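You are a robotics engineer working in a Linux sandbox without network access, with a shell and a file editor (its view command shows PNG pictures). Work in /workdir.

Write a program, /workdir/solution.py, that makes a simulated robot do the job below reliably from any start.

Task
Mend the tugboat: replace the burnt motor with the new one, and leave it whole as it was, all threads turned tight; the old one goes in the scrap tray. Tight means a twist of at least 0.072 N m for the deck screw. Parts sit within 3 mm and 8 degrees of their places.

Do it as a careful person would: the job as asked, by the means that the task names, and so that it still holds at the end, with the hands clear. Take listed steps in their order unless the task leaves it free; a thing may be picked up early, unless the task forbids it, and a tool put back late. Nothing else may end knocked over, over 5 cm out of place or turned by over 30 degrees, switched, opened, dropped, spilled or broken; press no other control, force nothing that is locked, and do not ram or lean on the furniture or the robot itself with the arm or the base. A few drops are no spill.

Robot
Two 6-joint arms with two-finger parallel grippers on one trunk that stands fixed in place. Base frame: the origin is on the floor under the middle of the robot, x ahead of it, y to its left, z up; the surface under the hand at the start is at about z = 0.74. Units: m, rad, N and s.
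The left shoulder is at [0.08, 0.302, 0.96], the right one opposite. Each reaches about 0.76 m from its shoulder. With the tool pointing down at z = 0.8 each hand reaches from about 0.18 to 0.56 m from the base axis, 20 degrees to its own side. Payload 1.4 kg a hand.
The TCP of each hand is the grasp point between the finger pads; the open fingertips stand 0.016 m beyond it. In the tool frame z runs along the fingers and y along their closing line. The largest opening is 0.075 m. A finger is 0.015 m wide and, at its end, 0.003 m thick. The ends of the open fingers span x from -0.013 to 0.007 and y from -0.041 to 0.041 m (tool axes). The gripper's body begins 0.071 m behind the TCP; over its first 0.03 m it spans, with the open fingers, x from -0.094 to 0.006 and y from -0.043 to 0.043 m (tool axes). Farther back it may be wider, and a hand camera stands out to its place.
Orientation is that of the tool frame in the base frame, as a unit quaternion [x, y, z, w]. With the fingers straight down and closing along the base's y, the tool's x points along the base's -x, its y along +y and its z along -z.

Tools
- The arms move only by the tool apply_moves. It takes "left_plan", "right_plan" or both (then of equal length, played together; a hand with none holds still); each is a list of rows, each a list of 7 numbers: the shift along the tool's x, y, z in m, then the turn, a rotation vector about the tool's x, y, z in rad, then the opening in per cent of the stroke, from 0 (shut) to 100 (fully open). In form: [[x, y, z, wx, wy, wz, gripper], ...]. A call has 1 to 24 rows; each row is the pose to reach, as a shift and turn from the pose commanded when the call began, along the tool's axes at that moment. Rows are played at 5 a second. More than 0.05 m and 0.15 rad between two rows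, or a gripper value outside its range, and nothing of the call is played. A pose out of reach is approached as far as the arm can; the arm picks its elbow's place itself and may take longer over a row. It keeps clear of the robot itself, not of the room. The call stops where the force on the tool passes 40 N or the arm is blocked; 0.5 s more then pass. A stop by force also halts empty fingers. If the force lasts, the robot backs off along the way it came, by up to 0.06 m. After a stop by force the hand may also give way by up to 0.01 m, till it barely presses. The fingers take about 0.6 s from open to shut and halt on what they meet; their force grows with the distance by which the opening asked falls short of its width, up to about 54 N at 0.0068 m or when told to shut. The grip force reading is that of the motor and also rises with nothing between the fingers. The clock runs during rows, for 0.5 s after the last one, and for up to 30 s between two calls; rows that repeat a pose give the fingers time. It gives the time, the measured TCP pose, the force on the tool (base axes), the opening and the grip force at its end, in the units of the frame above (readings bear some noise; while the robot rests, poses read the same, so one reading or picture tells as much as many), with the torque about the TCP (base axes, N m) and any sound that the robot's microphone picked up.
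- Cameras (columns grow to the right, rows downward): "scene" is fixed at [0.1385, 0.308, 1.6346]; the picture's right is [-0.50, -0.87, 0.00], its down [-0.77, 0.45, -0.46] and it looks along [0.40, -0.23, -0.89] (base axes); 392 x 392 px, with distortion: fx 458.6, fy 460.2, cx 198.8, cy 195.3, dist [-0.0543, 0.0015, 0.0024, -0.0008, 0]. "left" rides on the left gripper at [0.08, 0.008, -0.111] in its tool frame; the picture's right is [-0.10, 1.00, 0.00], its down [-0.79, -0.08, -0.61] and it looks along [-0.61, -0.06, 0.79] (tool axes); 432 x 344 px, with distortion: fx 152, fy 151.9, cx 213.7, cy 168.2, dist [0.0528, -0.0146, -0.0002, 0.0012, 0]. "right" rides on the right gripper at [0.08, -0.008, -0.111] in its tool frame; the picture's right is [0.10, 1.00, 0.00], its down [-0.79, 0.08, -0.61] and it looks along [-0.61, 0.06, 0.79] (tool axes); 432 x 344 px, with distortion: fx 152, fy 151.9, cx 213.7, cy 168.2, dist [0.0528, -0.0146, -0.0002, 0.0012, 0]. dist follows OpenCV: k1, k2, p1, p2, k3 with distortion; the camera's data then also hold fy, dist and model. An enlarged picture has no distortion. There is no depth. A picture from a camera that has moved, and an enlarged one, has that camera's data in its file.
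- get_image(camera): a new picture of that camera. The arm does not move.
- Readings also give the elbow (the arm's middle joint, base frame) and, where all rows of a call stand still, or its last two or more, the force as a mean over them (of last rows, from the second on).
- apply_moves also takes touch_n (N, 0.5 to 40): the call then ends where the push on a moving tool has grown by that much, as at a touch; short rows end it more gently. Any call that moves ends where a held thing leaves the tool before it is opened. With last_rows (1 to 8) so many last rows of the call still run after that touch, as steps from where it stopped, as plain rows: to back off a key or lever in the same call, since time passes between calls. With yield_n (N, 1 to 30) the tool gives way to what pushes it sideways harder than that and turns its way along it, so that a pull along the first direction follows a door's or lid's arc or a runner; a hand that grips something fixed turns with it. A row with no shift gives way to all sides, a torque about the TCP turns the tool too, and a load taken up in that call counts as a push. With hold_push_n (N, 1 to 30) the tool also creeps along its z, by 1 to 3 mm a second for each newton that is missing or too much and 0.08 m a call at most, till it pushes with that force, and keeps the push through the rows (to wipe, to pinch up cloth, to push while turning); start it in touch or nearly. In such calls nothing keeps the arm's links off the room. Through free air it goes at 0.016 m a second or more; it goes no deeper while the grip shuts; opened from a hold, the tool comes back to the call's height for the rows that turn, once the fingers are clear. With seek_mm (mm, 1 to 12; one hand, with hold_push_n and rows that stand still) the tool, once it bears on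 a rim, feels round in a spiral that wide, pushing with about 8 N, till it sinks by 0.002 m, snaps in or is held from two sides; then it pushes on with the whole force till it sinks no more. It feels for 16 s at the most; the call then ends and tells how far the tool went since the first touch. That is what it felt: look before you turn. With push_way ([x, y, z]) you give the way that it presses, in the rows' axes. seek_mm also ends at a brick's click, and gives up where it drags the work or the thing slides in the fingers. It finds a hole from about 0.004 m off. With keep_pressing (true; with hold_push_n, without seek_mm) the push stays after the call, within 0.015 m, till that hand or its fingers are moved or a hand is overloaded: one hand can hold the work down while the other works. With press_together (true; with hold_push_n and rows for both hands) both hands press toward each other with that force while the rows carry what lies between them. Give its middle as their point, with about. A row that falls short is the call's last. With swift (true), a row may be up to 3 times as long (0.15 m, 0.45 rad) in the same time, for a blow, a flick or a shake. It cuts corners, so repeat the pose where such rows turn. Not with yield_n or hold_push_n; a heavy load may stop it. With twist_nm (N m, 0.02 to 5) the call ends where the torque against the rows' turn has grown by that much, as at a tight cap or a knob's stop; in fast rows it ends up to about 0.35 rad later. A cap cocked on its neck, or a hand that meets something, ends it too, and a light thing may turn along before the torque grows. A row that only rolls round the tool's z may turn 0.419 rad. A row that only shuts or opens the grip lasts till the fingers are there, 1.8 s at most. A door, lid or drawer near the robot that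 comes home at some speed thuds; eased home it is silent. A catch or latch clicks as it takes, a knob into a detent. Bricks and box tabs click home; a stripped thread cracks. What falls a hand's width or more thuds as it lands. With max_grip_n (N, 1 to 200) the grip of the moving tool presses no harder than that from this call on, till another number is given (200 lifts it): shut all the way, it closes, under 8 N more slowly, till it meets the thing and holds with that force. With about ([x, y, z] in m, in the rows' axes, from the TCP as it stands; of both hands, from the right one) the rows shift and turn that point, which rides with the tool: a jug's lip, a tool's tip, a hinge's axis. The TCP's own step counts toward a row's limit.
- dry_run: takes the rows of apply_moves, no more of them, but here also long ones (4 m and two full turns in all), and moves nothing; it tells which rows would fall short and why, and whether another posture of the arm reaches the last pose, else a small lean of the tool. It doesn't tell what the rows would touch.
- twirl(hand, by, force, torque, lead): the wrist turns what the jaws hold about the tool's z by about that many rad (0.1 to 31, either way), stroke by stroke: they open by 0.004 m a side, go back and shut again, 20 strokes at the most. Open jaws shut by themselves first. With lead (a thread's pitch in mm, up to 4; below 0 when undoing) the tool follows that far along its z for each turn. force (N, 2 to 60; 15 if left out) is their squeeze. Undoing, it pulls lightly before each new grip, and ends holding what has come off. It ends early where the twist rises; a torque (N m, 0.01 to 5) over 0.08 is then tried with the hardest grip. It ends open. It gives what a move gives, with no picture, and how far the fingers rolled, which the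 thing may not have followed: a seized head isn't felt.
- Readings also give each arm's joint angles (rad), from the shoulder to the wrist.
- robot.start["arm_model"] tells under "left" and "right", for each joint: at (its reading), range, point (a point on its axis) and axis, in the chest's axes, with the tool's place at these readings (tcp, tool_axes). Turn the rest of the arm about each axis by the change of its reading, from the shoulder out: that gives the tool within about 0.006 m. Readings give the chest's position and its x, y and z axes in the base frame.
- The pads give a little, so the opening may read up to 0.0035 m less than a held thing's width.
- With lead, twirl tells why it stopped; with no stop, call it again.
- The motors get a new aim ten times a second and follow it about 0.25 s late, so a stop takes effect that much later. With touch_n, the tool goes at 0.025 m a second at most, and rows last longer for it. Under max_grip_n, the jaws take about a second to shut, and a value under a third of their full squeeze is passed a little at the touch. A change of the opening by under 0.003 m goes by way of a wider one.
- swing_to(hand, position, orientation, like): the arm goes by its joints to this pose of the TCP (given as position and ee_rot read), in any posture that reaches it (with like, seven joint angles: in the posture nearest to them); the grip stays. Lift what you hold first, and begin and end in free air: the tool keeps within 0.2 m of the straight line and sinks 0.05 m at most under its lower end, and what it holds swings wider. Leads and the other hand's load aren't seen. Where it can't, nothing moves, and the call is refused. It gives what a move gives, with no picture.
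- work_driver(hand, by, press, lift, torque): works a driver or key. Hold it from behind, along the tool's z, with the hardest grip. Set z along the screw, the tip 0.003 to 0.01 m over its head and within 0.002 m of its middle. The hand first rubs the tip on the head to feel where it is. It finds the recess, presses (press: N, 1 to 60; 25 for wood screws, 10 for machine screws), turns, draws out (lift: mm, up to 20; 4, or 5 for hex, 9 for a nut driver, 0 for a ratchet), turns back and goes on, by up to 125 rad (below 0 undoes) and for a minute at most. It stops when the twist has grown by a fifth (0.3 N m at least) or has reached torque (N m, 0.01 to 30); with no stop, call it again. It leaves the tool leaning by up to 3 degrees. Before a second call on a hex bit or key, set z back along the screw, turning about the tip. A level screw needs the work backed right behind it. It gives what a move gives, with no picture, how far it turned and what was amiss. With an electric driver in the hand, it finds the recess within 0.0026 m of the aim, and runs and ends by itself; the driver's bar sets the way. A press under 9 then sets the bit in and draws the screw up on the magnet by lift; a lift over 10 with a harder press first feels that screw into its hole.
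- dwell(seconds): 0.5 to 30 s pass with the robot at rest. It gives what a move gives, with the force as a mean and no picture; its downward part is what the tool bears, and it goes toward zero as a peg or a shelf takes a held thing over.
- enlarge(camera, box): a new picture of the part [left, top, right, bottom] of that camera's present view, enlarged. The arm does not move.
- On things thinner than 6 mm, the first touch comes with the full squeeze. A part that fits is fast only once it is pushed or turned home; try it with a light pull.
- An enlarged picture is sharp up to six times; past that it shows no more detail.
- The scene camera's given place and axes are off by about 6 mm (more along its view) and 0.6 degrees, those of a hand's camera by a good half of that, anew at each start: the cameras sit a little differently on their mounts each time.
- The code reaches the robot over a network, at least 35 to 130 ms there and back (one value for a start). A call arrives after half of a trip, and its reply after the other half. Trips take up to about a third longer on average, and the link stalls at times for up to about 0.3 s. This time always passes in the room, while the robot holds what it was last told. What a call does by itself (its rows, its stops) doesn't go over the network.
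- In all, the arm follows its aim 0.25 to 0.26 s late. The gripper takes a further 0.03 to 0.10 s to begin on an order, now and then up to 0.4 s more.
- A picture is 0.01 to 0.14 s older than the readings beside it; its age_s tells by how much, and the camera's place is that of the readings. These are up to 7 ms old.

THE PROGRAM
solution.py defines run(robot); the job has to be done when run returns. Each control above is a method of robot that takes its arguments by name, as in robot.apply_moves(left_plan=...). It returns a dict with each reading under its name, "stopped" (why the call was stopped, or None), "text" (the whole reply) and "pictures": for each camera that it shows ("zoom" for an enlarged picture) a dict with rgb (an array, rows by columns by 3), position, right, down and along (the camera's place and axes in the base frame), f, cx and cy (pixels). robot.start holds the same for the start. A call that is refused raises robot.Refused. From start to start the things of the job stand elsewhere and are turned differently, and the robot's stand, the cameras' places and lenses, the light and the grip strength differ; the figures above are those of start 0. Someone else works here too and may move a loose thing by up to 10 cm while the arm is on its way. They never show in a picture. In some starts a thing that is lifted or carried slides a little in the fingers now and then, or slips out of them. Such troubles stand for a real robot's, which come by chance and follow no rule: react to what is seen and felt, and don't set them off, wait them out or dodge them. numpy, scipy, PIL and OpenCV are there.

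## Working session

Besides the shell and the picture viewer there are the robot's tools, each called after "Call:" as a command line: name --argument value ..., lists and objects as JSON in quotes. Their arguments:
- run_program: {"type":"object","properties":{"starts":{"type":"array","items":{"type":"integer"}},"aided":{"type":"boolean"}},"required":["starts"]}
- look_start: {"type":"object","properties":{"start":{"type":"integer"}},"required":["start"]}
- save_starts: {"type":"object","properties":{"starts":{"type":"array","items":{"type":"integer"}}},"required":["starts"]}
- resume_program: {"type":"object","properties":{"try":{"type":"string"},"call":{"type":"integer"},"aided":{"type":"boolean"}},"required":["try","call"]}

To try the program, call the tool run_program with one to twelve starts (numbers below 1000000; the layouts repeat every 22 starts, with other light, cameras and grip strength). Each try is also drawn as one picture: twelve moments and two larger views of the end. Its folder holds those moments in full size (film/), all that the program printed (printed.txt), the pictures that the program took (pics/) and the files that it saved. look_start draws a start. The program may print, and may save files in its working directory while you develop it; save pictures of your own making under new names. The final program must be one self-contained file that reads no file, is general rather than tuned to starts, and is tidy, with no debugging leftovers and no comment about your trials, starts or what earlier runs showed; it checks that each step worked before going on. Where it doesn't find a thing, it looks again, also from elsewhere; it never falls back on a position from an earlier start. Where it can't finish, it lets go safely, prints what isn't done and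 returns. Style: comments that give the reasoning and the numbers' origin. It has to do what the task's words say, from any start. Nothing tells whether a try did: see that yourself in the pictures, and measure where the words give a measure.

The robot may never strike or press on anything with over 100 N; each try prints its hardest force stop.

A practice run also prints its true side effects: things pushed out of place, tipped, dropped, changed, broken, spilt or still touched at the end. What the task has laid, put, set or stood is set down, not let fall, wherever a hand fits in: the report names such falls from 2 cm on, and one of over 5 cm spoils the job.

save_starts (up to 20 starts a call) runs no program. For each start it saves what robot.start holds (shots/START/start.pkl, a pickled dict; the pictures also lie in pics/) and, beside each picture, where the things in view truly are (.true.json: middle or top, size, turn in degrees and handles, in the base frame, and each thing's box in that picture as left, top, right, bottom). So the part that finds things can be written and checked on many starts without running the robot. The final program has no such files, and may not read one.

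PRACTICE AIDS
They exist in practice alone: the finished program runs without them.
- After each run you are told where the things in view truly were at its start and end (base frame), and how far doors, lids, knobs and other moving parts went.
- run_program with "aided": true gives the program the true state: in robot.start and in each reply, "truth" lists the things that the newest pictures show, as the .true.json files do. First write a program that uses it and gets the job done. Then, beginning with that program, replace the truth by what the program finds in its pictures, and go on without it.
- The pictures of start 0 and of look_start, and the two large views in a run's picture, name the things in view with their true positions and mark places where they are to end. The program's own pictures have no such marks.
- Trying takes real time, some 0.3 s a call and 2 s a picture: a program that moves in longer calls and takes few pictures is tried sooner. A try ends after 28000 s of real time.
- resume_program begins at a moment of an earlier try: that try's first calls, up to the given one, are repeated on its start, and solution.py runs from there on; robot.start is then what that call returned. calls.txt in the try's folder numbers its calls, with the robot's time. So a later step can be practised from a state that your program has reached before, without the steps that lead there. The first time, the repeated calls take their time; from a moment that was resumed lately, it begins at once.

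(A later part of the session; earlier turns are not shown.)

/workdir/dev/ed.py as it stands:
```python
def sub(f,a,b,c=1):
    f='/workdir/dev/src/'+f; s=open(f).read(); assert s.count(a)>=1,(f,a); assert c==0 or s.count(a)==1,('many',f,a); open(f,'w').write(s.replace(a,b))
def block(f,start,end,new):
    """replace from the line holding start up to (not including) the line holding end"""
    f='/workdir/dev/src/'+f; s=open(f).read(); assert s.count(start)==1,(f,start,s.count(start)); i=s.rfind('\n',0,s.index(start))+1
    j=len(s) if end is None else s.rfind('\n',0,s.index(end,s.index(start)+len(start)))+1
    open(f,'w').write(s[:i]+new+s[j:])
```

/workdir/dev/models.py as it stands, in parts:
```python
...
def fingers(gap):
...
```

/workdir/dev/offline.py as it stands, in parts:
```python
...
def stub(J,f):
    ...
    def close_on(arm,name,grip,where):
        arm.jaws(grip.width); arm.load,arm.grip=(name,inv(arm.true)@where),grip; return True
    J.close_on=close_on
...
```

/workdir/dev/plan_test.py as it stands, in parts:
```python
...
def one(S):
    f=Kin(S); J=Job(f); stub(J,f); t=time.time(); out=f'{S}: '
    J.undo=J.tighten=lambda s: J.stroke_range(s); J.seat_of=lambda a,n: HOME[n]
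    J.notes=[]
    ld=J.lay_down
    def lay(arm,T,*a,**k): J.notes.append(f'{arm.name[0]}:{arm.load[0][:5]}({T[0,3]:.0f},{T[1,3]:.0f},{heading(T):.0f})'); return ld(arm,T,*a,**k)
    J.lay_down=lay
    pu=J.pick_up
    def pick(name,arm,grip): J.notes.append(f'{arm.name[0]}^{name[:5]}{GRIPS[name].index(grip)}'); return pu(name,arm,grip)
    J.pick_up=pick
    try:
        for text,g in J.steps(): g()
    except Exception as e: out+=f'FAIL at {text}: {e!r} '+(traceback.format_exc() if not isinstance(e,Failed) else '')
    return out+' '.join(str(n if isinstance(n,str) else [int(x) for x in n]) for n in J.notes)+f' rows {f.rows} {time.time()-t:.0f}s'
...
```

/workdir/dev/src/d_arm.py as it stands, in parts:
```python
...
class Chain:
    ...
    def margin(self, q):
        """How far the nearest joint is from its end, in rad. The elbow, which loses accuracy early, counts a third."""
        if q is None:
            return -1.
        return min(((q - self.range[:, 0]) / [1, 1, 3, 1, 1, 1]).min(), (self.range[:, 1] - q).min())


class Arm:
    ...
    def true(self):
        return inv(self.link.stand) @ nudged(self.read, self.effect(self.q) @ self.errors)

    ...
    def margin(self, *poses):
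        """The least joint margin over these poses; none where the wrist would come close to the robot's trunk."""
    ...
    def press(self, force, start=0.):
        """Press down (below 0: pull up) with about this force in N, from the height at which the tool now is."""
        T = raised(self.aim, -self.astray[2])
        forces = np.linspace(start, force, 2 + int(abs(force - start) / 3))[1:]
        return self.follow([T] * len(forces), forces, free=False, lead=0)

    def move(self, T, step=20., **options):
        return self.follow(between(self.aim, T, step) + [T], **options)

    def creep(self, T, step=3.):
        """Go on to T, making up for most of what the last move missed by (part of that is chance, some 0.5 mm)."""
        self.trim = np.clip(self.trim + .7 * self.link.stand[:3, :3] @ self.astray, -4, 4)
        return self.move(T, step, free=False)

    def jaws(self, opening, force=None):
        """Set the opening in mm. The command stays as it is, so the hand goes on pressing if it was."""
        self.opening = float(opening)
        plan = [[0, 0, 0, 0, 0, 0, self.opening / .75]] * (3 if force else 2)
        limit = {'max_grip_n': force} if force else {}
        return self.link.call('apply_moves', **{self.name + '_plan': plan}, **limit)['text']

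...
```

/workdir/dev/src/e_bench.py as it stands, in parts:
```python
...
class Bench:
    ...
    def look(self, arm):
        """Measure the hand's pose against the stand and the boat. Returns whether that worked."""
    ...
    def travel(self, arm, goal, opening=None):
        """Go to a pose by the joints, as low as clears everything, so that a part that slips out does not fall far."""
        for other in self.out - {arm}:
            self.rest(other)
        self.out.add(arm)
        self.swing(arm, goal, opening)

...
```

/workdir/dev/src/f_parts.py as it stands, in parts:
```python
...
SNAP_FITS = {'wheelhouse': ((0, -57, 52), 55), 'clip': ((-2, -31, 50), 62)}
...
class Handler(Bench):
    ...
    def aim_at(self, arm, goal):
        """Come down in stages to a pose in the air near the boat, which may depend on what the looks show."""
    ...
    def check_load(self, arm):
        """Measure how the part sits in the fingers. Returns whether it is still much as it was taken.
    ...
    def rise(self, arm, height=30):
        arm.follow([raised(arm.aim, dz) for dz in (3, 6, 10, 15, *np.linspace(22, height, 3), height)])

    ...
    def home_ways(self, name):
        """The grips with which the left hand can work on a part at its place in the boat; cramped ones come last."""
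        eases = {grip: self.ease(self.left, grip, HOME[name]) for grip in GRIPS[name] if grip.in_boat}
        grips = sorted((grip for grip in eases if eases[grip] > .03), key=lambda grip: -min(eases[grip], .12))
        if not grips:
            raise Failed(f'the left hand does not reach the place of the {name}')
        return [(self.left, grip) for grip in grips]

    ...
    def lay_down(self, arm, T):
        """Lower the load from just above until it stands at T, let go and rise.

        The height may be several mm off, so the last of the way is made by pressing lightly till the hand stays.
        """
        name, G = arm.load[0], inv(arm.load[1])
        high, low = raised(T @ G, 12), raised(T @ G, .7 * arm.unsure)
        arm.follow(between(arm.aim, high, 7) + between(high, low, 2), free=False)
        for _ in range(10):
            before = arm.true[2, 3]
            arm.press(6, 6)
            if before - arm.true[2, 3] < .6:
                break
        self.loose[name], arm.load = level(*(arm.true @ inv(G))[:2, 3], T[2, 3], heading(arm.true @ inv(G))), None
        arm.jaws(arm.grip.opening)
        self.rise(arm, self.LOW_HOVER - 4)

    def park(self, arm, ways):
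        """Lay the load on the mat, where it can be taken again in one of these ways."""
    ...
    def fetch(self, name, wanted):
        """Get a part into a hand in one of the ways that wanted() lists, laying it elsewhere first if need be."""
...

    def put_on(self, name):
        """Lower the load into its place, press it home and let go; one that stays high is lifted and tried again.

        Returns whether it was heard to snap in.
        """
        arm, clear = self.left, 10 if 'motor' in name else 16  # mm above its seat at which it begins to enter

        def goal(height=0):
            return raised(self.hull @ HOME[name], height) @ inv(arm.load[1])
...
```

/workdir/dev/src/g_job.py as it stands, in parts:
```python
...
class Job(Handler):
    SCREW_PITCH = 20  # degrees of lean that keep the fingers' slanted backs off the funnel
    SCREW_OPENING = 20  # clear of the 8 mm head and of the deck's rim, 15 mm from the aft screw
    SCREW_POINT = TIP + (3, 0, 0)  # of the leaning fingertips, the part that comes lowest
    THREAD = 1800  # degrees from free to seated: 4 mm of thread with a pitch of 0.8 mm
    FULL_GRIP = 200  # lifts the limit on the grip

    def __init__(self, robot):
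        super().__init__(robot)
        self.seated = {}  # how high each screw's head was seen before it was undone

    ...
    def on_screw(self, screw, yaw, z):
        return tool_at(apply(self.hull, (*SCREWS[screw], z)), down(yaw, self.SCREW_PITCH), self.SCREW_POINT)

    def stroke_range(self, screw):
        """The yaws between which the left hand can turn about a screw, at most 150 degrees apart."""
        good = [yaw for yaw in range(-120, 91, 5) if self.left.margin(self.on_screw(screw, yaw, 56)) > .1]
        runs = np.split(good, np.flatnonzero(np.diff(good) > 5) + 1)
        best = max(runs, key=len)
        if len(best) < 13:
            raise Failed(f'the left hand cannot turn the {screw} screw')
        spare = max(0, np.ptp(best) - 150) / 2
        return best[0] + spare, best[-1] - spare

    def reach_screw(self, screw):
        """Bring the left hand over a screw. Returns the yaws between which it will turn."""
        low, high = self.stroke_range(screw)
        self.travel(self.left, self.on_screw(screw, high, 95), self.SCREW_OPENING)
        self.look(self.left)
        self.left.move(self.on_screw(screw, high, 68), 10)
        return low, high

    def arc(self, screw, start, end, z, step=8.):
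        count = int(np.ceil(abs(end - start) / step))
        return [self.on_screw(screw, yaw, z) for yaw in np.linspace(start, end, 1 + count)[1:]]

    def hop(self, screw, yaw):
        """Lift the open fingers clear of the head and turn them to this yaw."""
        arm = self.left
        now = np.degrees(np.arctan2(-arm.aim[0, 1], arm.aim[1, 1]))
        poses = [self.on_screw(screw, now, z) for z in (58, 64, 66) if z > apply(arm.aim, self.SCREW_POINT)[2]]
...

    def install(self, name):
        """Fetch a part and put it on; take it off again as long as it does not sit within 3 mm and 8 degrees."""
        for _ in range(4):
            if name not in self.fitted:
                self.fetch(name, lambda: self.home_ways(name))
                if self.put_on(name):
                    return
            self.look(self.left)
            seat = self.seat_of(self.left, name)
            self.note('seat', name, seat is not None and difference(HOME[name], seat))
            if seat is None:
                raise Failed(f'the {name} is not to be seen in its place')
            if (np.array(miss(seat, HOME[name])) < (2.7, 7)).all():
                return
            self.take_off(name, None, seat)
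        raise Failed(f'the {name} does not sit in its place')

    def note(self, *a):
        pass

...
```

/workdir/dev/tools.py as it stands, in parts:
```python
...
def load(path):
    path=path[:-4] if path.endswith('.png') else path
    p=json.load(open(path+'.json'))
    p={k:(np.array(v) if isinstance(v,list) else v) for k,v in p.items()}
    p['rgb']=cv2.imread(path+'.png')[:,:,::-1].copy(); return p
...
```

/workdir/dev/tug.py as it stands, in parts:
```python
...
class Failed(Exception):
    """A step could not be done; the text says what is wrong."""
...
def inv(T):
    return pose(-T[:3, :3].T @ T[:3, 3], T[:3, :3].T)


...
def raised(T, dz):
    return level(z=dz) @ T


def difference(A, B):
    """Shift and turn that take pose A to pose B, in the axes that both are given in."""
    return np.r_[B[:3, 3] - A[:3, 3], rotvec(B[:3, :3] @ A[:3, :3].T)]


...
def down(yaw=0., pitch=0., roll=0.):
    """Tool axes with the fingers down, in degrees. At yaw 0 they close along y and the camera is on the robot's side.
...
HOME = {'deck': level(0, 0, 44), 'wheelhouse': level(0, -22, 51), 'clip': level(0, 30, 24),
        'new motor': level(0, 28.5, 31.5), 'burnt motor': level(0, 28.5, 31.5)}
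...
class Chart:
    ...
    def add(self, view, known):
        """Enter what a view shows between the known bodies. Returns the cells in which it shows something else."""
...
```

```bash
cd /workdir/dev; python3 - <<'E'
from ed import *
sub('f_parts.py','arm.press(6, 6)','arm.press(7, 7)')
block('f_parts.py','def put_on',None,'''    def put_on(self, name, wary):
        """Lower the load into its place, press it home and let go. Returns whether it was heard to snap in.

        It stays in the hand if it twice comes to rest too high or, when wary, if it has slid in the fingers.
        """
        arm, clear = self.left, 10 if 'motor' in name else 16  # mm above its seat at which it begins to enter

        def goal(height=0):
            return raised(self.hull @ HOME[name], height) @ inv(arm.load[1])
        self.travel(arm, goal(self.HOVER - 5))
        for _ in range(2):
            self.look(arm)
            if not self.check_load(arm) and wary:
                break
            self.aim_at(arm, lambda: goal(clear + 3))
            arm.creep(goal(clear - 3), 2)
            heard, force = arm.move(goal(), 2, free=False), 0
            self.note('down', name)
            while force < (24 if name in SNAP_FITS and 'snap' not in heard else 8):
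                heard += arm.press(force + 4, force)
                force += 4
            arm.press(2, force)
            if 'snap' not in heard:
                self.look(arm)
                self.check_load(arm)
            self.note('pressed', name, difference(self.hull @ HOME[name], arm.true @ arm.load[1]))
            if 'snap' in heard or arm.true[2, 3] < goal(2)[2, 3]:
                arm.load = None
                arm.jaws(arm.grip.opening)
                self.fitted.add(name)
                self.rise(arm, 40)
                return 'snap' in heard
            self.rise(arm, 36)
        return False
''')
block('g_job.py','def install','self.look(self.left)\n            seat','''    def install(self, name):
        """Fetch a part and put it on; take it off again as long as it does not sit within 3 mm and 8 degrees."""
        for count in range(7):
            if name not in self.fitted:
                self.fetch(name, lambda: self.home_ways(name))
                if self.put_on(name, count < 2):
                    return
            if self.left.load:  # laid down, it can be taken with a fresh grip
                self.park(self.left, self.home_ways(name))
                continue
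''')
sub('g_job.py','''    SCREW_PITCH = 20  # degrees of lean that keep the fingers' slanted backs off the funnel
''','''    LEANS = (20, 28)  # degrees; the first keeps the fingers' slanted backs off the funnel, the second reaches farther
''')
sub('g_job.py','''        self.seated = {}''','''        self.lean, self.seated = self.LEANS[0], {}''')
sub('g_job.py','''  # how high each screw's head was seen before it was undone''','''  # how high each screw's head was seen before it was undone''')
sub('g_job.py','down(yaw, self.SCREW_PITCH)','down(yaw, self.lean)')
block('g_job.py','def stroke_range','def arc(','''    def reach_screw(self, screw):
        """Bring the left hand over a screw. Returns the yaws, at most 150 degrees apart, between which it can turn."""
        for self.lean in self.LEANS:
            good = [yaw for yaw in range(-120, 91, 5) if self.left.margin(self.on_screw(screw, yaw, 56)) > .11]
            yaws = max(np.split(good, np.flatnonzero(np.diff(good) > 5) + 1), key=len)
            if len(yaws) > 22:
                break
        if len(yaws) < 13:
            raise Failed(f'the left hand cannot turn the {screw} screw')
        middle, half = yaws.mean(), min(np.ptp(yaws), 150) / 2
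        self.travel(self.left, self.on_screw(screw, middle, 90), self.SCREW_OPENING)
        self.look(self.left)
        self.left.move(self.on_screw(screw, middle, 68), 10)
        return middle - half, middle + half

''')
E
sed -i 's/J.undo=J.tighten=lambda s: J.stroke_range(s)/J.undo=J.tighten=lambda s: (r:=J.reach_screw(s),J.notes.append([*r,J.lean]) if len(J.notes)<4 else 0,J.hop(s,r[1]),J.hop(s,r[0]),J.rise(J.left))/' plan_test.py
sed -i 's/arm.load,arm.grip=(name,inv(arm.true)@where),grip; return True/arm.load,arm.grip=(name,inv(arm.true)@where@level(yaw=grip.skew)),grip; return True/' offline.py
./build.sh; time python3 plan_test.py
```

```text
0: FAIL at undo the aft screw: AssertionError((np.float64(2.1152201401932995), np.float64(19.747385638839095))) Traceback (most recent call last):
  File "/workdir/dev/plan_test.py", line 16, in one
    for text,g in J.steps(): g()
                             ~^^
  File "/workdir/dev/tug.py", line 1575, in <lambda>
    ('undo the aft screw', lambda: self.undo('aft')),
                                   ~~~~~~~~~^^^^^^^
  File "/workdir/dev/plan_test.py", line 7, in <lambda>
    J.undo=J.tighten=lambda s: (r:=J.reach_screw(s),J.notes.append([*r,J.lean]) if len(J.notes)<4 else 0,J.hop(s,r[1]),J.hop(s,r[0]),J.rise(J.left)); J.seat_of=lambda a,n: HOME[n]
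                                                                                                         ~~~~~^^^^^^^^
  File "/workdir/dev/tug.py", line 1455, in hop
    arm.follow(poses + self.arc(screw, now, yaw, 66, 19) + [self.on_screw(screw, yaw, 63)], swift=True)
    ~~~~~~~~~~^^^^^^^^^^^^^^^^^^^^^^^^^^^^^^^^^^^^^^^^^^^^^^^^^^^^^^^^^^^^^^^^^^^^^^^^^^^^^^^^^^^^^^^^^
  File "/workdir/dev/tug.py", line 669, in follow
    reply = self.link.call('apply_moves', **{self.name + '_plan': plan}, **options)
  File "/workdir/dev/tug.py", line 509, in call
    reply = getattr(self.robot, name)(**arguments)
  File "/workdir/dev/offline.py", line 33, in apply_moves
    assert m[0]<58 and m[1]<11,m
           ^^^^^^^^^^^^^^^^^^^
AssertionError: (np.float64(2.1152201401932995), np.float64(19.747385638839095))
l:wheel(-94,36,0) [-87, 62, 20] rows 258 1s
1: FAIL at undo the aft screw: AssertionError((np.float64(1.8728454666522627), np.float64(19.73412752528655))) Traceback (most recent call last):
  File "/workdir/dev/plan_test.py", line 16, in one
    for text,g in J.steps(): g()
                             ~^^
  File "/workdir/dev/tug.py", line 1575, in <lambda>
    ('undo the aft screw', lambda: self.undo('aft')),
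                                   ~~~~~~~~~^^^^^^^
  File "/workdir/dev/plan_test.py", line 7, in <lambda>
    J.undo=J.tighten=lambda s: (r:=J.reach_screw(s),J.notes.append([*r,J.lean]) if len(J.notes)<4 else 0,J.hop(s,r[1]),J.hop(s,r[0]),J.rise(J.left)); J.seat_of=lambda a,n: HOME[n]
                                                                                                         ~~~~~^^^^^^^^
  File "/workdir/dev/tug.py", line 1455, in hop
    arm.follow(poses + self.arc(screw, now, yaw, 66, 19) + [self.on_screw(screw, yaw, 63)], swift=True)
    ~~~~~~~~~~^^^^^^^^^^^^^^^^^^^^^^^^^^^^^^^^^^^^^^^^^^^^^^^^^^^^^^^^^^^^^^^^^^^^^^^^^^^^^^^^^^^^^^^^^
  File "/workdir/dev/tug.py", line 669, in follow
    reply = self.link.call('apply_moves', **{self.name + '_plan': plan}, **options)
  File "/workdir/dev/tug.py", line 509, in call
    reply = getattr(self.robot, name)(**arguments)
  File "/workdir/dev/offline.py", line 33, in apply_moves
    assert m[0]<58 and m[1]<11,m
           ^^^^^^^^^^^^^^^^^^^
AssertionError: (np.float64(1.8728454666522627), np.float64(19.73412752528655))
l:wheel(-94,36,0) [-87, 62, 20] rows 262 1s
2: FAIL at undo the aft screw: AssertionError((np.float64(2.192934729012154), np.float64(19.722146662761077))) Traceback (most recent call last):
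  File "/workdir/dev/plan_test.py", line 16, in one
    for text,g in J.steps(): g()
                             ~^^
  File "/workdir/dev/tug.py", line 1575, in <lambda>
    ('undo the aft screw', lambda: self.undo('aft')),
                                   ~~~~~~~~~^^^^^^^
  File "/workdir/dev/plan_test.py", line 7, in <lambda>
    J.undo=J.tighten=lambda s: (r:=J.reach_screw(s),J.notes.append([*r,J.lean]) if len(J.notes)<4 else 0,J.hop(s,r[1]),J.hop(s,r[0]),J.rise(J.left)); J.seat_of=lambda a,n: HOME[n]
                                                                                                         ~~~~~^^^^^^^^
  File "/workdir/dev/tug.py", line 1455, in hop
    arm.follow(poses + self.arc(screw, now, yaw, 66, 19) + [self.on_screw(screw, yaw, 63)], swift=True)
    ~~~~~~~~~~^^^^^^^^^^^^^^^^^^^^^^^^^^^^^^^^^^^^^^^^^^^^^^^^^^^^^^^^^^^^^^^^^^^^^^^^^^^^^^^^^^^^^^^^^
  File "/workdir/dev/tug.py", line 669, in follow
    reply = self.link.call('apply_moves', **{self.name + '_plan': plan}, **options)
  File "/workdir/dev/tug.py", line 509, in call
    reply = getattr(self.robot, name)(**arguments)
  File "/workdir/dev/offline.py", line 33, in apply_moves
    assert m[0]<58 and m[1]<11,m
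           ^^^^^^^^^^^^^^^^^^^
AssertionError: (np.float64(2.192934729012154), np.float64(19.722146662761077))
l:wheel(-94,36,0) [-90, 60, 20] rows 261 1s
3: FAIL at undo the aft screw: AssertionError((np.float64(2.7397793804058512), np.float64(18.39412321798302))) Traceback (most recent call last):
  File "/workdir/dev/plan_test.py", line 16, in one
    for text,g in J.steps(): g()
                             ~^^
  File "/workdir/dev/tug.py", line 1575, in <lambda>
    ('undo the aft screw', lambda: self.undo('aft')),
                                   ~~~~~~~~~^^^^^^^
  File "/workdir/dev/plan_test.py", line 7, in <lambda>
    J.undo=J.tighten=lambda s: (r:=J.reach_screw(s),J.notes.append([*r,J.lean]) if len(J.notes)<4 else 0,J.hop(s,r[1]),J.hop(s,r[0]),J.rise(J.left)); J.seat_of=lambda a,n: HOME[n]
                                                                                                         ~~~~~^^^^^^^^
  File "/workdir/dev/tug.py", line 1455, in hop
    arm.follow(poses + self.arc(screw, now, yaw, 66, 19) + [self.on_screw(screw, yaw, 63)], swift=True)
    ~~~~~~~~~~^^^^^^^^^^^^^^^^^^^^^^^^^^^^^^^^^^^^^^^^^^^^^^^^^^^^^^^^^^^^^^^^^^^^^^^^^^^^^^^^^^^^^^^^^
  File "/workdir/dev/tug.py", line 669, in follow
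    reply = self.link.call('apply_moves', **{self.name + '_plan': plan}, **options)
  File "/workdir/dev/tug.py", line 509, in call
    reply = getattr(self.robot, name)(**arguments)
  File "/workdir/dev/offline.py", line 33, in apply_moves
    assert m[0]<58 and m[1]<11,m
           ^^^^^^^^^^^^^^^^^^^
AssertionError: (np.float64(2.7397793804058512), np.float64(18.39412321798302))
l:wheel(-94,36,0) [-95, 55, 20] rows 245 1s
4: FAIL at undo the aft screw: AssertionError((np.float64(2.133400300487523), np.float64(19.739867835225784))) Traceback (most recent call last):
  File "/workdir/dev/plan_test.py", line 16, in one
    for text,g in J.steps(): g()
                             ~^^
  File "/workdir/dev/tug.py", line 1575, in <lambda>
    ('undo the aft screw', lambda: self.undo('aft')),
                                   ~~~~~~~~~^^^^^^^
  File "/workdir/dev/plan_test.py", line 7, in <lambda>
    J.undo=J.tighten=lambda s: (r:=J.reach_screw(s),J.notes.append([*r,J.lean]) if len(J.notes)<4 else 0,J.hop(s,r[1]),J.hop(s,r[0]),J.rise(J.left)); J.seat_of=lambda a,n: HOME[n]
                                                                                                         ~~~~~^^^^^^^^
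  File "/workdir/dev/tug.py", line 1455, in hop
    arm.follow(poses + self.arc(screw, now, yaw, 66, 19) + [self.on_screw(screw, yaw, 63)], swift=True)
    ~~~~~~~~~~^^^^^^^^^^^^^^^^^^^^^^^^^^^^^^^^^^^^^^^^^^^^^^^^^^^^^^^^^^^^^^^^^^^^^^^^^^^^^^^^^^^^^^^^^
  File "/workdir/dev/tug.py", line 669, in follow
    reply = self.link.call('apply_moves', **{self.name + '_plan': plan}, **options)
  File "/workdir/dev/tug.py", line 509, in call
    reply = getattr(self.robot, name)(**arguments)
  File "/workdir/dev/offline.py", line 33, in apply_moves
    assert m[0]<58 and m[1]<11,m
           ^^^^^^^^^^^^^^^^^^^
AssertionError: (np.float64(2.133400300487523), np.float64(19.739867835225784))
l:wheel(-94,4,0) [-90, 60, 20] rows 259 1s
5: FAIL at undo the aft screw: AssertionError((np.float64(1.9091758732589743), np.float64(19.7341865136055))) Traceback (most recent call last):
  File "/workdir/dev/plan_test.py", line 16, in one
    for text,g in J.steps(): g()
                             ~^^
  File "/workdir/dev/tug.py", line 1575, in <lambda>
    ('undo the aft screw', lambda: self.undo('aft')),
                                   ~~~~~~~~~^^^^^^^
  File "/workdir/dev/plan_test.py", line 7, in <lambda>
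    J.undo=J.tighten=lambda s: (r:=J.reach_screw(s),J.notes.append([*r,J.lean]) if len(J.notes)<4 else 0,J.hop(s,r[1]),J.hop(s,r[0]),J.rise(J.left)); J.seat_of=lambda a,n: HOME[n]
                                                                                                         ~~~~~^^^^^^^^
  File "/workdir/dev/tug.py", line 1455, in hop
    arm.follow(poses + self.arc(screw, now, yaw, 66, 19) + [self.on_screw(screw, yaw, 63)], swift=True)
    ~~~~~~~~~~^^^^^^^^^^^^^^^^^^^^^^^^^^^^^^^^^^^^^^^^^^^^^^^^^^^^^^^^^^^^^^^^^^^^^^^^^^^^^^^^^^^^^^^^^
  File "/workdir/dev/tug.py", line 669, in follow
    reply = self.link.call('apply_moves', **{self.name + '_plan': plan}, **options)
  File "/workdir/dev/tug.py", line 509, in call
    reply = getattr(self.robot, name)(**arguments)
  File "/workdir/dev/offline.py", line 33, in apply_moves
    assert m[0]<58 and m[1]<11,m
           ^^^^^^^^^^^^^^^^^^^
AssertionError: (np.float64(1.9091758732589743), np.float64(19.7341865136055))
l:wheel(-94,36,0) [-87, 62, 20] rows 263 1s
6: FAIL at undo the aft screw: AssertionError((np.float64(2.3672874700658513), np.float64(18.485102820806414))) Traceback (most recent call last):
  File "/workdir/dev/plan_test.py", line 16, in one
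    for text,g in J.steps(): g()
                             ~^^
  File "/workdir/dev/tug.py", line 1575, in <lambda>
    ('undo the aft screw', lambda: self.undo('aft')),
                                   ~~~~~~~~~^^^^^^^
  File "/workdir/dev/plan_test.py", line 7, in <lambda>
    J.undo=J.tighten=lambda s: (r:=J.reach_screw(s),J.notes.append([*r,J.lean]) if len(J.notes)<4 else 0,J.hop(s,r[1]),J.hop(s,r[0]),J.rise(J.left)); J.seat_of=lambda a,n: HOME[n]
                                                                                                         ~~~~~^^^^^^^^
  File "/workdir/dev/tug.py", line 1455, in hop
    arm.follow(poses + self.arc(screw, now, yaw, 66, 19) + [self.on_screw(screw, yaw, 63)], swift=True)
    ~~~~~~~~~~^^^^^^^^^^^^^^^^^^^^^^^^^^^^^^^^^^^^^^^^^^^^^^^^^^^^^^^^^^^^^^^^^^^^^^^^^^^^^^^^^^^^^^^^^
  File "/workdir/dev/tug.py", line 669, in follow
    reply = self.link.call('apply_moves', **{self.name + '_plan': plan}, **options)
  File "/workdir/dev/tug.py", line 509, in call
    reply = getattr(self.robot, name)(**arguments)
  File "/workdir/dev/offline.py", line 33, in apply_moves
    assert m[0]<58 and m[1]<11,m
           ^^^^^^^^^^^^^^^^^^^
AssertionError: (np.float64(2.3672874700658513), np.float64(18.485102820806414))
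l:wheel(-94,36,0) [-75, 65, 20] rows 270 1s
7: FAIL at undo the aft screw: AssertionError((np.float64(1.7512449058711055), np.float64(18.606412463602584))) Traceback (most recent call last):
  File "/workdir/dev/plan_test.py", line 16, in one
    for text,g in J.steps(): g()
                             ~^^
  File "/workdir/dev/tug.py", line 1575, in <lambda>
    ('undo the aft screw', lambda: self.undo('aft')),
                                   ~~~~~~~~~^^^^^^^
  File "/workdir/dev/plan_test.py", line 7, in <lambda>
    J.undo=J.tighten=lambda s: (r:=J.reach_screw(s),J.notes.append([*r,J.lean]) if len(J.notes)<4 else 0,J.hop(s,r[1]),J.hop(s,r[0]),J.rise(J.left)); J.seat_of=lambda a,n: HOME[n]
                                                                                                         ~~~~~^^^^^^^^
  File "/workdir/dev/tug.py", line 1455, in hop
    arm.follow(poses + self.arc(screw, now, yaw, 66, 19) + [self.on_screw(screw, yaw, 63)], swift=True)
    ~~~~~~~~~~^^^^^^^^^^^^^^^^^^^^^^^^^^^^^^^^^^^^^^^^^^^^^^^^^^^^^^^^^^^^^^^^^^^^^^^^^^^^^^^^^^^^^^^^^
  File "/workdir/dev/tug.py", line 669, in follow
    reply = self.link.call('apply_moves', **{self.name + '_plan': plan}, **options)
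  File "/workdir/dev/tug.py", line 509, in call
    reply = getattr(self.robot, name)(**arguments)
  File "/workdir/dev/offline.py", line 33, in apply_moves
    assert m[0]<58 and m[1]<11,m
           ^^^^^^^^^^^^^^^^^^^
AssertionError: (np.float64(1.7512449058711055), np.float64(18.606412463602584))
l:wheel(-94,84,0) [-97, 52, 20] rows 259 1s
8: FAIL at undo the aft screw: AssertionError((np.float64(1.9468636818533704), np.float64(19.747811724168578))) Traceback (most recent call last):
  File "/workdir/dev/plan_test.py", line 16, in one
    for text,g in J.steps(): g()
                             ~^^
  File "/workdir/dev/tug.py", line 1575, in <lambda>
    ('undo the aft screw', lambda: self.undo('aft')),
                                   ~~~~~~~~~^^^^^^^
  File "/workdir/dev/plan_test.py", line 7, in <lambda>
    J.undo=J.tighten=lambda s: (r:=J.reach_screw(s),J.notes.append([*r,J.lean]) if len(J.notes)<4 else 0,J.hop(s,r[1]),J.hop(s,r[0]),J.rise(J.left)); J.seat_of=lambda a,n: HOME[n]
                                                                                                         ~~~~~^^^^^^^^
  File "/workdir/dev/tug.py", line 1455, in hop
    arm.follow(poses + self.arc(screw, now, yaw, 66, 19) + [self.on_screw(screw, yaw, 63)], swift=True)
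    ~~~~~~~~~~^^^^^^^^^^^^^^^^^^^^^^^^^^^^^^^^^^^^^^^^^^^^^^^^^^^^^^^^^^^^^^^^^^^^^^^^^^^^^^^^^^^^^^^^^
  File "/workdir/dev/tug.py", line 669, in follow
    reply = self.link.call('apply_moves', **{self.name + '_plan': plan}, **options)
  File "/workdir/dev/tug.py", line 509, in call
    reply = getattr(self.robot, name)(**arguments)
  File "/workdir/dev/offline.py", line 33, in apply_moves
    assert m[0]<58 and m[1]<11,m
           ^^^^^^^^^^^^^^^^^^^
AssertionError: (np.float64(1.9468636818533704), np.float64(19.747811724168578))
l:wheel(-94,36,0) [-87, 62, 20] rows 260 1s
9: FAIL at undo the aft screw: AssertionError((np.float64(2.066152164498526), np.float64(19.733976936453008))) Traceback (most recent call last):
  File "/workdir/dev/plan_test.py", line 16, in one
    for text,g in J.steps(): g()
                             ~^^
  File "/workdir/dev/tug.py", line 1575, in <lambda>
    ('undo the aft screw', lambda: self.undo('aft')),
                                   ~~~~~~~~~^^^^^^^
  File "/workdir/dev/plan_test.py", line 7, in <lambda>
    J.undo=J.tighten=lambda s: (r:=J.reach_screw(s),J.notes.append([*r,J.lean]) if len(J.notes)<4 else 0,J.hop(s,r[1]),J.hop(s,r[0]),J.rise(J.left)); J.seat_of=lambda a,n: HOME[n]
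                                                                                                         ~~~~~^^^^^^^^
  File "/workdir/dev/tug.py", line 1455, in hop
    arm.follow(poses + self.arc(screw, now, yaw, 66, 19) + [self.on_screw(screw, yaw, 63)], swift=True)
    ~~~~~~~~~~^^^^^^^^^^^^^^^^^^^^^^^^^^^^^^^^^^^^^^^^^^^^^^^^^^^^^^^^^^^^^^^^^^^^^^^^^^^^^^^^^^^^^^^^^
  File "/workdir/dev/tug.py", line 669, in follow
    reply = self.link.call('apply_moves', **{self.name + '_plan': plan}, **options)
  File "/workdir/dev/tug.py", line 509, in call
    reply = getattr(self.robot, name)(**arguments)
  File "/workdir/dev/offline.py", line 33, in apply_moves
    assert m[0]<58 and m[1]<11,m
< truncated lines 218-266 >
...v/plan_test.py", line 16, in one
    for text,g in J.steps(): g()
                             ~^^
  File "/workdir/dev/tug.py", line 1575, in <lambda>
    ('undo the aft screw', lambda: self.undo('aft')),
                                   ~~~~~~~~~^^^^^^^
  File "/workdir/dev/plan_test.py", line 7, in <lambda>
    J.undo=J.tighten=lambda s: (r:=J.reach_screw(s),J.notes.append([*r,J.lean]) if len(J.notes)<4 else 0,J.hop(s,r[1]),J.hop(s,r[0]),J.rise(J.left)); J.seat_of=lambda a,n: HOME[n]
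                                                                                                         ~~~~~^^^^^^^^
  File "/workdir/dev/tug.py", line 1455, in hop
    arm.follow(poses + self.arc(screw, now, yaw, 66, 19) + [self.on_screw(screw, yaw, 63)], swift=True)
    ~~~~~~~~~~^^^^^^^^^^^^^^^^^^^^^^^^^^^^^^^^^^^^^^^^^^^^^^^^^^^^^^^^^^^^^^^^^^^^^^^^^^^^^^^^^^^^^^^^^
  File "/workdir/dev/tug.py", line 669, in follow
    reply = self.link.call('apply_moves', **{self.name + '_plan': plan}, **options)
  File "/workdir/dev/tug.py", line 509, in call
    reply = getattr(self.robot, name)(**arguments)
  File "/workdir/dev/offline.py", line 33, in apply_moves
    assert m[0]<58 and m[1]<11,m
           ^^^^^^^^^^^^^^^^^^^
AssertionError: (np.float64(1.8493912503886565), np.float64(19.733994397808747))
l:wheel(-94,36,0) [-87, 62, 20] rows 263 1s
13: FAIL at undo the aft screw: AssertionError((np.float64(2.8800391196553234), np.float64(18.383346188728716))) Traceback (most recent call last):
  File "/workdir/dev/plan_test.py", line 16, in one
    for text,g in J.steps(): g()
                             ~^^
  File "/workdir/dev/tug.py", line 1575, in <lambda>
    ('undo the aft screw', lambda: self.undo('aft')),
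                                   ~~~~~~~~~^^^^^^^
  File "/workdir/dev/plan_test.py", line 7, in <lambda>
    J.undo=J.tighten=lambda s: (r:=J.reach_screw(s),J.notes.append([*r,J.lean]) if len(J.notes)<4 else 0,J.hop(s,r[1]),J.hop(s,r[0]),J.rise(J.left)); J.seat_of=lambda a,n: HOME[n]
                                                                                                         ~~~~~^^^^^^^^
  File "/workdir/dev/tug.py", line 1455, in hop
    arm.follow(poses + self.arc(screw, now, yaw, 66, 19) + [self.on_screw(screw, yaw, 63)], swift=True)
    ~~~~~~~~~~^^^^^^^^^^^^^^^^^^^^^^^^^^^^^^^^^^^^^^^^^^^^^^^^^^^^^^^^^^^^^^^^^^^^^^^^^^^^^^^^^^^^^^^^^
  File "/workdir/dev/tug.py", line 669, in follow
    reply = self.link.call('apply_moves', **{self.name + '_plan': plan}, **options)
  File "/workdir/dev/tug.py", line 509, in call
    reply = getattr(self.robot, name)(**arguments)
  File "/workdir/dev/offline.py", line 33, in apply_moves
    assert m[0]<58 and m[1]<11,m
           ^^^^^^^^^^^^^^^^^^^
AssertionError: (np.float64(2.8800391196553234), np.float64(18.383346188728716))
l:wheel(-94,36,0) [-95, 55, 20] rows 250 1s
14: FAIL at undo the aft screw: AssertionError((np.float64(2.228355954284071), np.float64(19.72869058791046))) Traceback (most recent call last):
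  File "/workdir/dev/plan_test.py", line 16, in one
    for text,g in J.steps(): g()
                             ~^^
  File "/workdir/dev/tug.py", line 1575, in <lambda>
    ('undo the aft screw', lambda: self.undo('aft')),
                                   ~~~~~~~~~^^^^^^^
  File "/workdir/dev/plan_test.py", line 7, in <lambda>
    J.undo=J.tighten=lambda s: (r:=J.reach_screw(s),J.notes.append([*r,J.lean]) if len(J.notes)<4 else 0,J.hop(s,r[1]),J.hop(s,r[0]),J.rise(J.left)); J.seat_of=lambda a,n: HOME[n]
                                                                                                         ~~~~~^^^^^^^^
  File "/workdir/dev/tug.py", line 1455, in hop
    arm.follow(poses + self.arc(screw, now, yaw, 66, 19) + [self.on_screw(screw, yaw, 63)], swift=True)
    ~~~~~~~~~~^^^^^^^^^^^^^^^^^^^^^^^^^^^^^^^^^^^^^^^^^^^^^^^^^^^^^^^^^^^^^^^^^^^^^^^^^^^^^^^^^^^^^^^^^
  File "/workdir/dev/tug.py", line 669, in follow
    reply = self.link.call('apply_moves', **{self.name + '_plan': plan}, **options)
  File "/workdir/dev/tug.py", line 509, in call
    reply = getattr(self.robot, name)(**arguments)
  File "/workdir/dev/offline.py", line 33, in apply_moves
    assert m[0]<58 and m[1]<11,m
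           ^^^^^^^^^^^^^^^^^^^
AssertionError: (np.float64(2.228355954284071), np.float64(19.72869058791046))
l:wheel(-94,36,0) [-90, 60, 20] rows 257 1s
15: FAIL at undo the aft screw: AssertionError((np.float64(2.045989959149709), np.float64(19.734888096673686))) Traceback (most recent call last):
  File "/workdir/dev/plan_test.py", line 16, in one
    for text,g in J.steps(): g()
                             ~^^
  File "/workdir/dev/tug.py", line 1575, in <lambda>
    ('undo the aft screw', lambda: self.undo('aft')),
                                   ~~~~~~~~~^^^^^^^
  File "/workdir/dev/plan_test.py", line 7, in <lambda>
    J.undo=J.tighten=lambda s: (r:=J.reach_screw(s),J.notes.append([*r,J.lean]) if len(J.notes)<4 else 0,J.hop(s,r[1]),J.hop(s,r[0]),J.rise(J.left)); J.seat_of=lambda a,n: HOME[n]
                                                                                                         ~~~~~^^^^^^^^
  File "/workdir/dev/tug.py", line 1455, in hop
    arm.follow(poses + self.arc(screw, now, yaw, 66, 19) + [self.on_screw(screw, yaw, 63)], swift=True)
    ~~~~~~~~~~^^^^^^^^^^^^^^^^^^^^^^^^^^^^^^^^^^^^^^^^^^^^^^^^^^^^^^^^^^^^^^^^^^^^^^^^^^^^^^^^^^^^^^^^^
  File "/workdir/dev/tug.py", line 669, in follow
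    reply = self.link.call('apply_moves', **{self.name + '_plan': plan}, **options)
  File "/workdir/dev/tug.py", line 509, in call
    reply = getattr(self.robot, name)(**arguments)
  File "/workdir/dev/offline.py", line 33, in apply_moves
    assert m[0]<58 and m[1]<11,m
           ^^^^^^^^^^^^^^^^^^^
AssertionError: (np.float64(2.045989959149709), np.float64(19.734888096673686))
l:wheel(-94,36,0) [-87, 62, 20] rows 262 1s
16: FAIL at undo the aft screw: AssertionError((np.float64(2.10222947138099), np.float64(19.734834363140475))) Traceback (most recent call last):
  File "/workdir/dev/plan_test.py", line 16, in one
    for text,g in J.steps(): g()
                             ~^^
  File "/workdir/dev/tug.py", line 1575, in <lambda>
    ('undo the aft screw', lambda: self.undo('aft')),
                                   ~~~~~~~~~^^^^^^^
  File "/workdir/dev/plan_test.py", line 7, in <lambda>
    J.undo=J.tighten=lambda s: (r:=J.reach_screw(s),J.notes.append([*r,J.lean]) if len(J.notes)<4 else 0,J.hop(s,r[1]),J.hop(s,r[0]),J.rise(J.left)); J.seat_of=lambda a,n: HOME[n]
                                                                                                         ~~~~~^^^^^^^^
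  File "/workdir/dev/tug.py", line 1455, in hop
    arm.follow(poses + self.arc(screw, now, yaw, 66, 19) + [self.on_screw(screw, yaw, 63)], swift=True)
    ~~~~~~~~~~^^^^^^^^^^^^^^^^^^^^^^^^^^^^^^^^^^^^^^^^^^^^^^^^^^^^^^^^^^^^^^^^^^^^^^^^^^^^^^^^^^^^^^^^^
  File "/workdir/dev/tug.py", line 669, in follow
    reply = self.link.call('apply_moves', **{self.name + '_plan': plan}, **options)
  File "/workdir/dev/tug.py", line 509, in call
    reply = getattr(self.robot, name)(**arguments)
  File "/workdir/dev/offline.py", line 33, in apply_moves
    assert m[0]<58 and m[1]<11,m
           ^^^^^^^^^^^^^^^^^^^
AssertionError: (np.float64(2.10222947138099), np.float64(19.734834363140475))
l:wheel(-94,36,0) [-87, 62, 20] rows 261 1s
17: FAIL at undo the aft screw: AssertionError((np.float64(2.266115774989708), np.float64(19.730495947785784))) Traceback (most recent call last):
  File "/workdir/dev/plan_test.py", line 16, in one
    for text,g in J.steps(): g()
                             ~^^
  File "/workdir/dev/tug.py", line 1575, in <lambda>
    ('undo the aft screw', lambda: self.undo('aft')),
                                   ~~~~~~~~~^^^^^^^
  File "/workdir/dev/plan_test.py", line 7, in <lambda>
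    J.undo=J.tighten=lambda s: (r:=J.reach_screw(s),J.notes.append([*r,J.lean]) if len(J.notes)<4 else 0,J.hop(s,r[1]),J.hop(s,r[0]),J.rise(J.left)); J.seat_of=lambda a,n: HOME[n]
                                                                                                         ~~~~~^^^^^^^^
  File "/workdir/dev/tug.py", line 1455, in hop
    arm.follow(poses + self.arc(screw, now, yaw, 66, 19) + [self.on_screw(screw, yaw, 63)], swift=True)
    ~~~~~~~~~~^^^^^^^^^^^^^^^^^^^^^^^^^^^^^^^^^^^^^^^^^^^^^^^^^^^^^^^^^^^^^^^^^^^^^^^^^^^^^^^^^^^^^^^^^
  File "/workdir/dev/tug.py", line 669, in follow
    reply = self.link.call('apply_moves', **{self.name + '_plan': plan}, **options)
  File "/workdir/dev/tug.py", line 509, in call
    reply = getattr(self.robot, name)(**arguments)
  File "/workdir/dev/offline.py", line 33, in apply_moves
    assert m[0]<58 and m[1]<11,m
           ^^^^^^^^^^^^^^^^^^^
AssertionError: (np.float64(2.266115774989708), np.float64(19.730495947785784))
l:wheel(-94,36,0) [-90, 60, 20] rows 260 1s
18: FAIL at undo the aft screw: AssertionError((np.float64(1.9565690598883163), np.float64(19.734154597404764))) Traceback (most recent call last):
  File "/workdir/dev/plan_test.py", line 16, in one
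    for text,g in J.steps(): g()
                             ~^^
  File "/workdir/dev/tug.py", line 1575, in <lambda>
    ('undo the aft screw', lambda: self.undo('aft')),
                                   ~~~~~~~~~^^^^^^^
  File "/workdir/dev/plan_test.py", line 7, in <lambda>
    J.undo=J.tighten=lambda s: (r:=J.reach_screw(s),J.notes.append([*r,J.lean]) if len(J.notes)<4 else 0,J.hop(s,r[1]),J.hop(s,r[0]),J.rise(J.left)); J.seat_of=lambda a,n: HOME[n]
                                                                                                         ~~~~~^^^^^^^^
  File "/workdir/dev/tug.py", line 1455, in hop
    arm.follow(poses + self.arc(screw, now, yaw, 66, 19) + [self.on_screw(screw, yaw, 63)], swift=True)
    ~~~~~~~~~~^^^^^^^^^^^^^^^^^^^^^^^^^^^^^^^^^^^^^^^^^^^^^^^^^^^^^^^^^^^^^^^^^^^^^^^^^^^^^^^^^^^^^^^^^
  File "/workdir/dev/tug.py", line 669, in follow
    reply = self.link.call('apply_moves', **{self.name + '_plan': plan}, **options)
  File "/workdir/dev/tug.py", line 509, in call
    reply = getattr(self.robot, name)(**arguments)
  File "/workdir/dev/offline.py", line 33, in apply_moves
    assert m[0]<58 and m[1]<11,m
           ^^^^^^^^^^^^^^^^^^^
AssertionError: (np.float64(1.9565690598883163), np.float64(19.734154597404764))
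l:wheel(-94,36,0) [-87, 62, 20] rows 262 1s
19: FAIL at undo the aft screw: AssertionError((np.float64(2.059043084875502), np.float64(19.73475924588215))) Traceback (most recent call last):
  File "/workdir/dev/plan_test.py", line 16, in one
    for text,g in J.steps(): g()
                             ~^^
  File "/workdir/dev/tug.py", line 1575, in <lambda>
    ('undo the aft screw', lambda: self.undo('aft')),
                                   ~~~~~~~~~^^^^^^^
  File "/workdir/dev/plan_test.py", line 7, in <lambda>
    J.undo=J.tighten=lambda s: (r:=J.reach_screw(s),J.notes.append([*r,J.lean]) if len(J.notes)<4 else 0,J.hop(s,r[1]),J.hop(s,r[0]),J.rise(J.left)); J.seat_of=lambda a,n: HOME[n]
                                                                                                         ~~~~~^^^^^^^^
  File "/workdir/dev/tug.py", line 1455, in hop
    arm.follow(poses + self.arc(screw, now, yaw, 66, 19) + [self.on_screw(screw, yaw, 63)], swift=True)
    ~~~~~~~~~~^^^^^^^^^^^^^^^^^^^^^^^^^^^^^^^^^^^^^^^^^^^^^^^^^^^^^^^^^^^^^^^^^^^^^^^^^^^^^^^^^^^^^^^^^
  File "/workdir/dev/tug.py", line 669, in follow
    reply = self.link.call('apply_moves', **{self.name + '_plan': plan}, **options)
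  File "/workdir/dev/tug.py", line 509, in call
    reply = getattr(self.robot, name)(**arguments)
  File "/workdir/dev/offline.py", line 33, in apply_moves
    assert m[0]<58 and m[1]<11,m
           ^^^^^^^^^^^^^^^^^^^
AssertionError: (np.float64(2.059043084875502), np.float64(19.73475924588215))
l:wheel(-94,36,0) [-87, 62, 20] rows 262 1s
20: FAIL at undo the aft screw: AssertionError((np.float64(2.080269776764399), np.float64(19.723008811407567))) Traceback (most recent call last):
  File "/workdir/dev/plan_test.py", line 16, in one
    for text,g in J.steps(): g()
                             ~^^
  File "/workdir/dev/tug.py", line 1575, in <lambda>
    ('undo the aft screw', lambda: self.undo('aft')),
                                   ~~~~~~~~~^^^^^^^
  File "/workdir/dev/plan_test.py", line 7, in <lambda>
    J.undo=J.tighten=lambda s: (r:=J.reach_screw(s),J.notes.append([*r,J.lean]) if len(J.notes)<4 else 0,J.hop(s,r[1]),J.hop(s,r[0]),J.rise(J.left)); J.seat_of=lambda a,n: HOME[n]
                                                                                                         ~~~~~^^^^^^^^
  File "/workdir/dev/tug.py", line 1455, in hop
    arm.follow(poses + self.arc(screw, now, yaw, 66, 19) + [self.on_screw(screw, yaw, 63)], swift=True)
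    ~~~~~~~~~~^^^^^^^^^^^^^^^^^^^^^^^^^^^^^^^^^^^^^^^^^^^^^^^^^^^^^^^^^^^^^^^^^^^^^^^^^^^^^^^^^^^^^^^^^
  File "/workdir/dev/tug.py", line 669, in follow
    reply = self.link.call('apply_moves', **{self.name + '_plan': plan}, **options)
  File "/workdir/dev/tug.py", line 509, in call
    reply = getattr(self.robot, name)(**arguments)
  File "/workdir/dev/offline.py", line 33, in apply_moves
    assert m[0]<58 and m[1]<11,m
           ^^^^^^^^^^^^^^^^^^^
AssertionError: (np.float64(2.080269776764399), np.float64(19.723008811407567))
l:wheel(-94,36,0) [-92, 57, 20] rows 263 1s
21: FAIL at undo the aft screw: AssertionError((np.float64(1.8593914221610914), np.float64(19.732204989178243))) Traceback (most recent call last):
  File "/workdir/dev/plan_test.py", line 16, in one
    for text,g in J.steps(): g()
                             ~^^
  File "/workdir/dev/tug.py", line 1575, in <lambda>
    ('undo the aft screw', lambda: self.undo('aft')),
                                   ~~~~~~~~~^^^^^^^
  File "/workdir/dev/plan_test.py", line 7, in <lambda>
    J.undo=J.tighten=lambda s: (r:=J.reach_screw(s),J.notes.append([*r,J.lean]) if len(J.notes)<4 else 0,J.hop(s,r[1]),J.hop(s,r[0]),J.rise(J.left)); J.seat_of=lambda a,n: HOME[n]
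                                                                                                         ~~~~~^^^^^^^^
  File "/workdir/dev/tug.py", line 1455, in hop
    arm.follow(poses + self.arc(screw, now, yaw, 66, 19) + [self.on_screw(screw, yaw, 63)], swift=True)
    ~~~~~~~~~~^^^^^^^^^^^^^^^^^^^^^^^^^^^^^^^^^^^^^^^^^^^^^^^^^^^^^^^^^^^^^^^^^^^^^^^^^^^^^^^^^^^^^^^^^
  File "/workdir/dev/tug.py", line 669, in follow
    reply = self.link.call('apply_moves', **{self.name + '_plan': plan}, **options)
  File "/workdir/dev/tug.py", line 509, in call
    reply = getattr(self.robot, name)(**arguments)
  File "/workdir/dev/offline.py", line 33, in apply_moves
    assert m[0]<58 and m[1]<11,m
           ^^^^^^^^^^^^^^^^^^^
AssertionError: (np.float64(1.8593914221610914), np.float64(19.732204989178243))
l:wheel(-94,116,0) [-87, 62, 20] rows 267 1s
real	0m13.706s
user	0m25.873s
sys	0m0.282s
```

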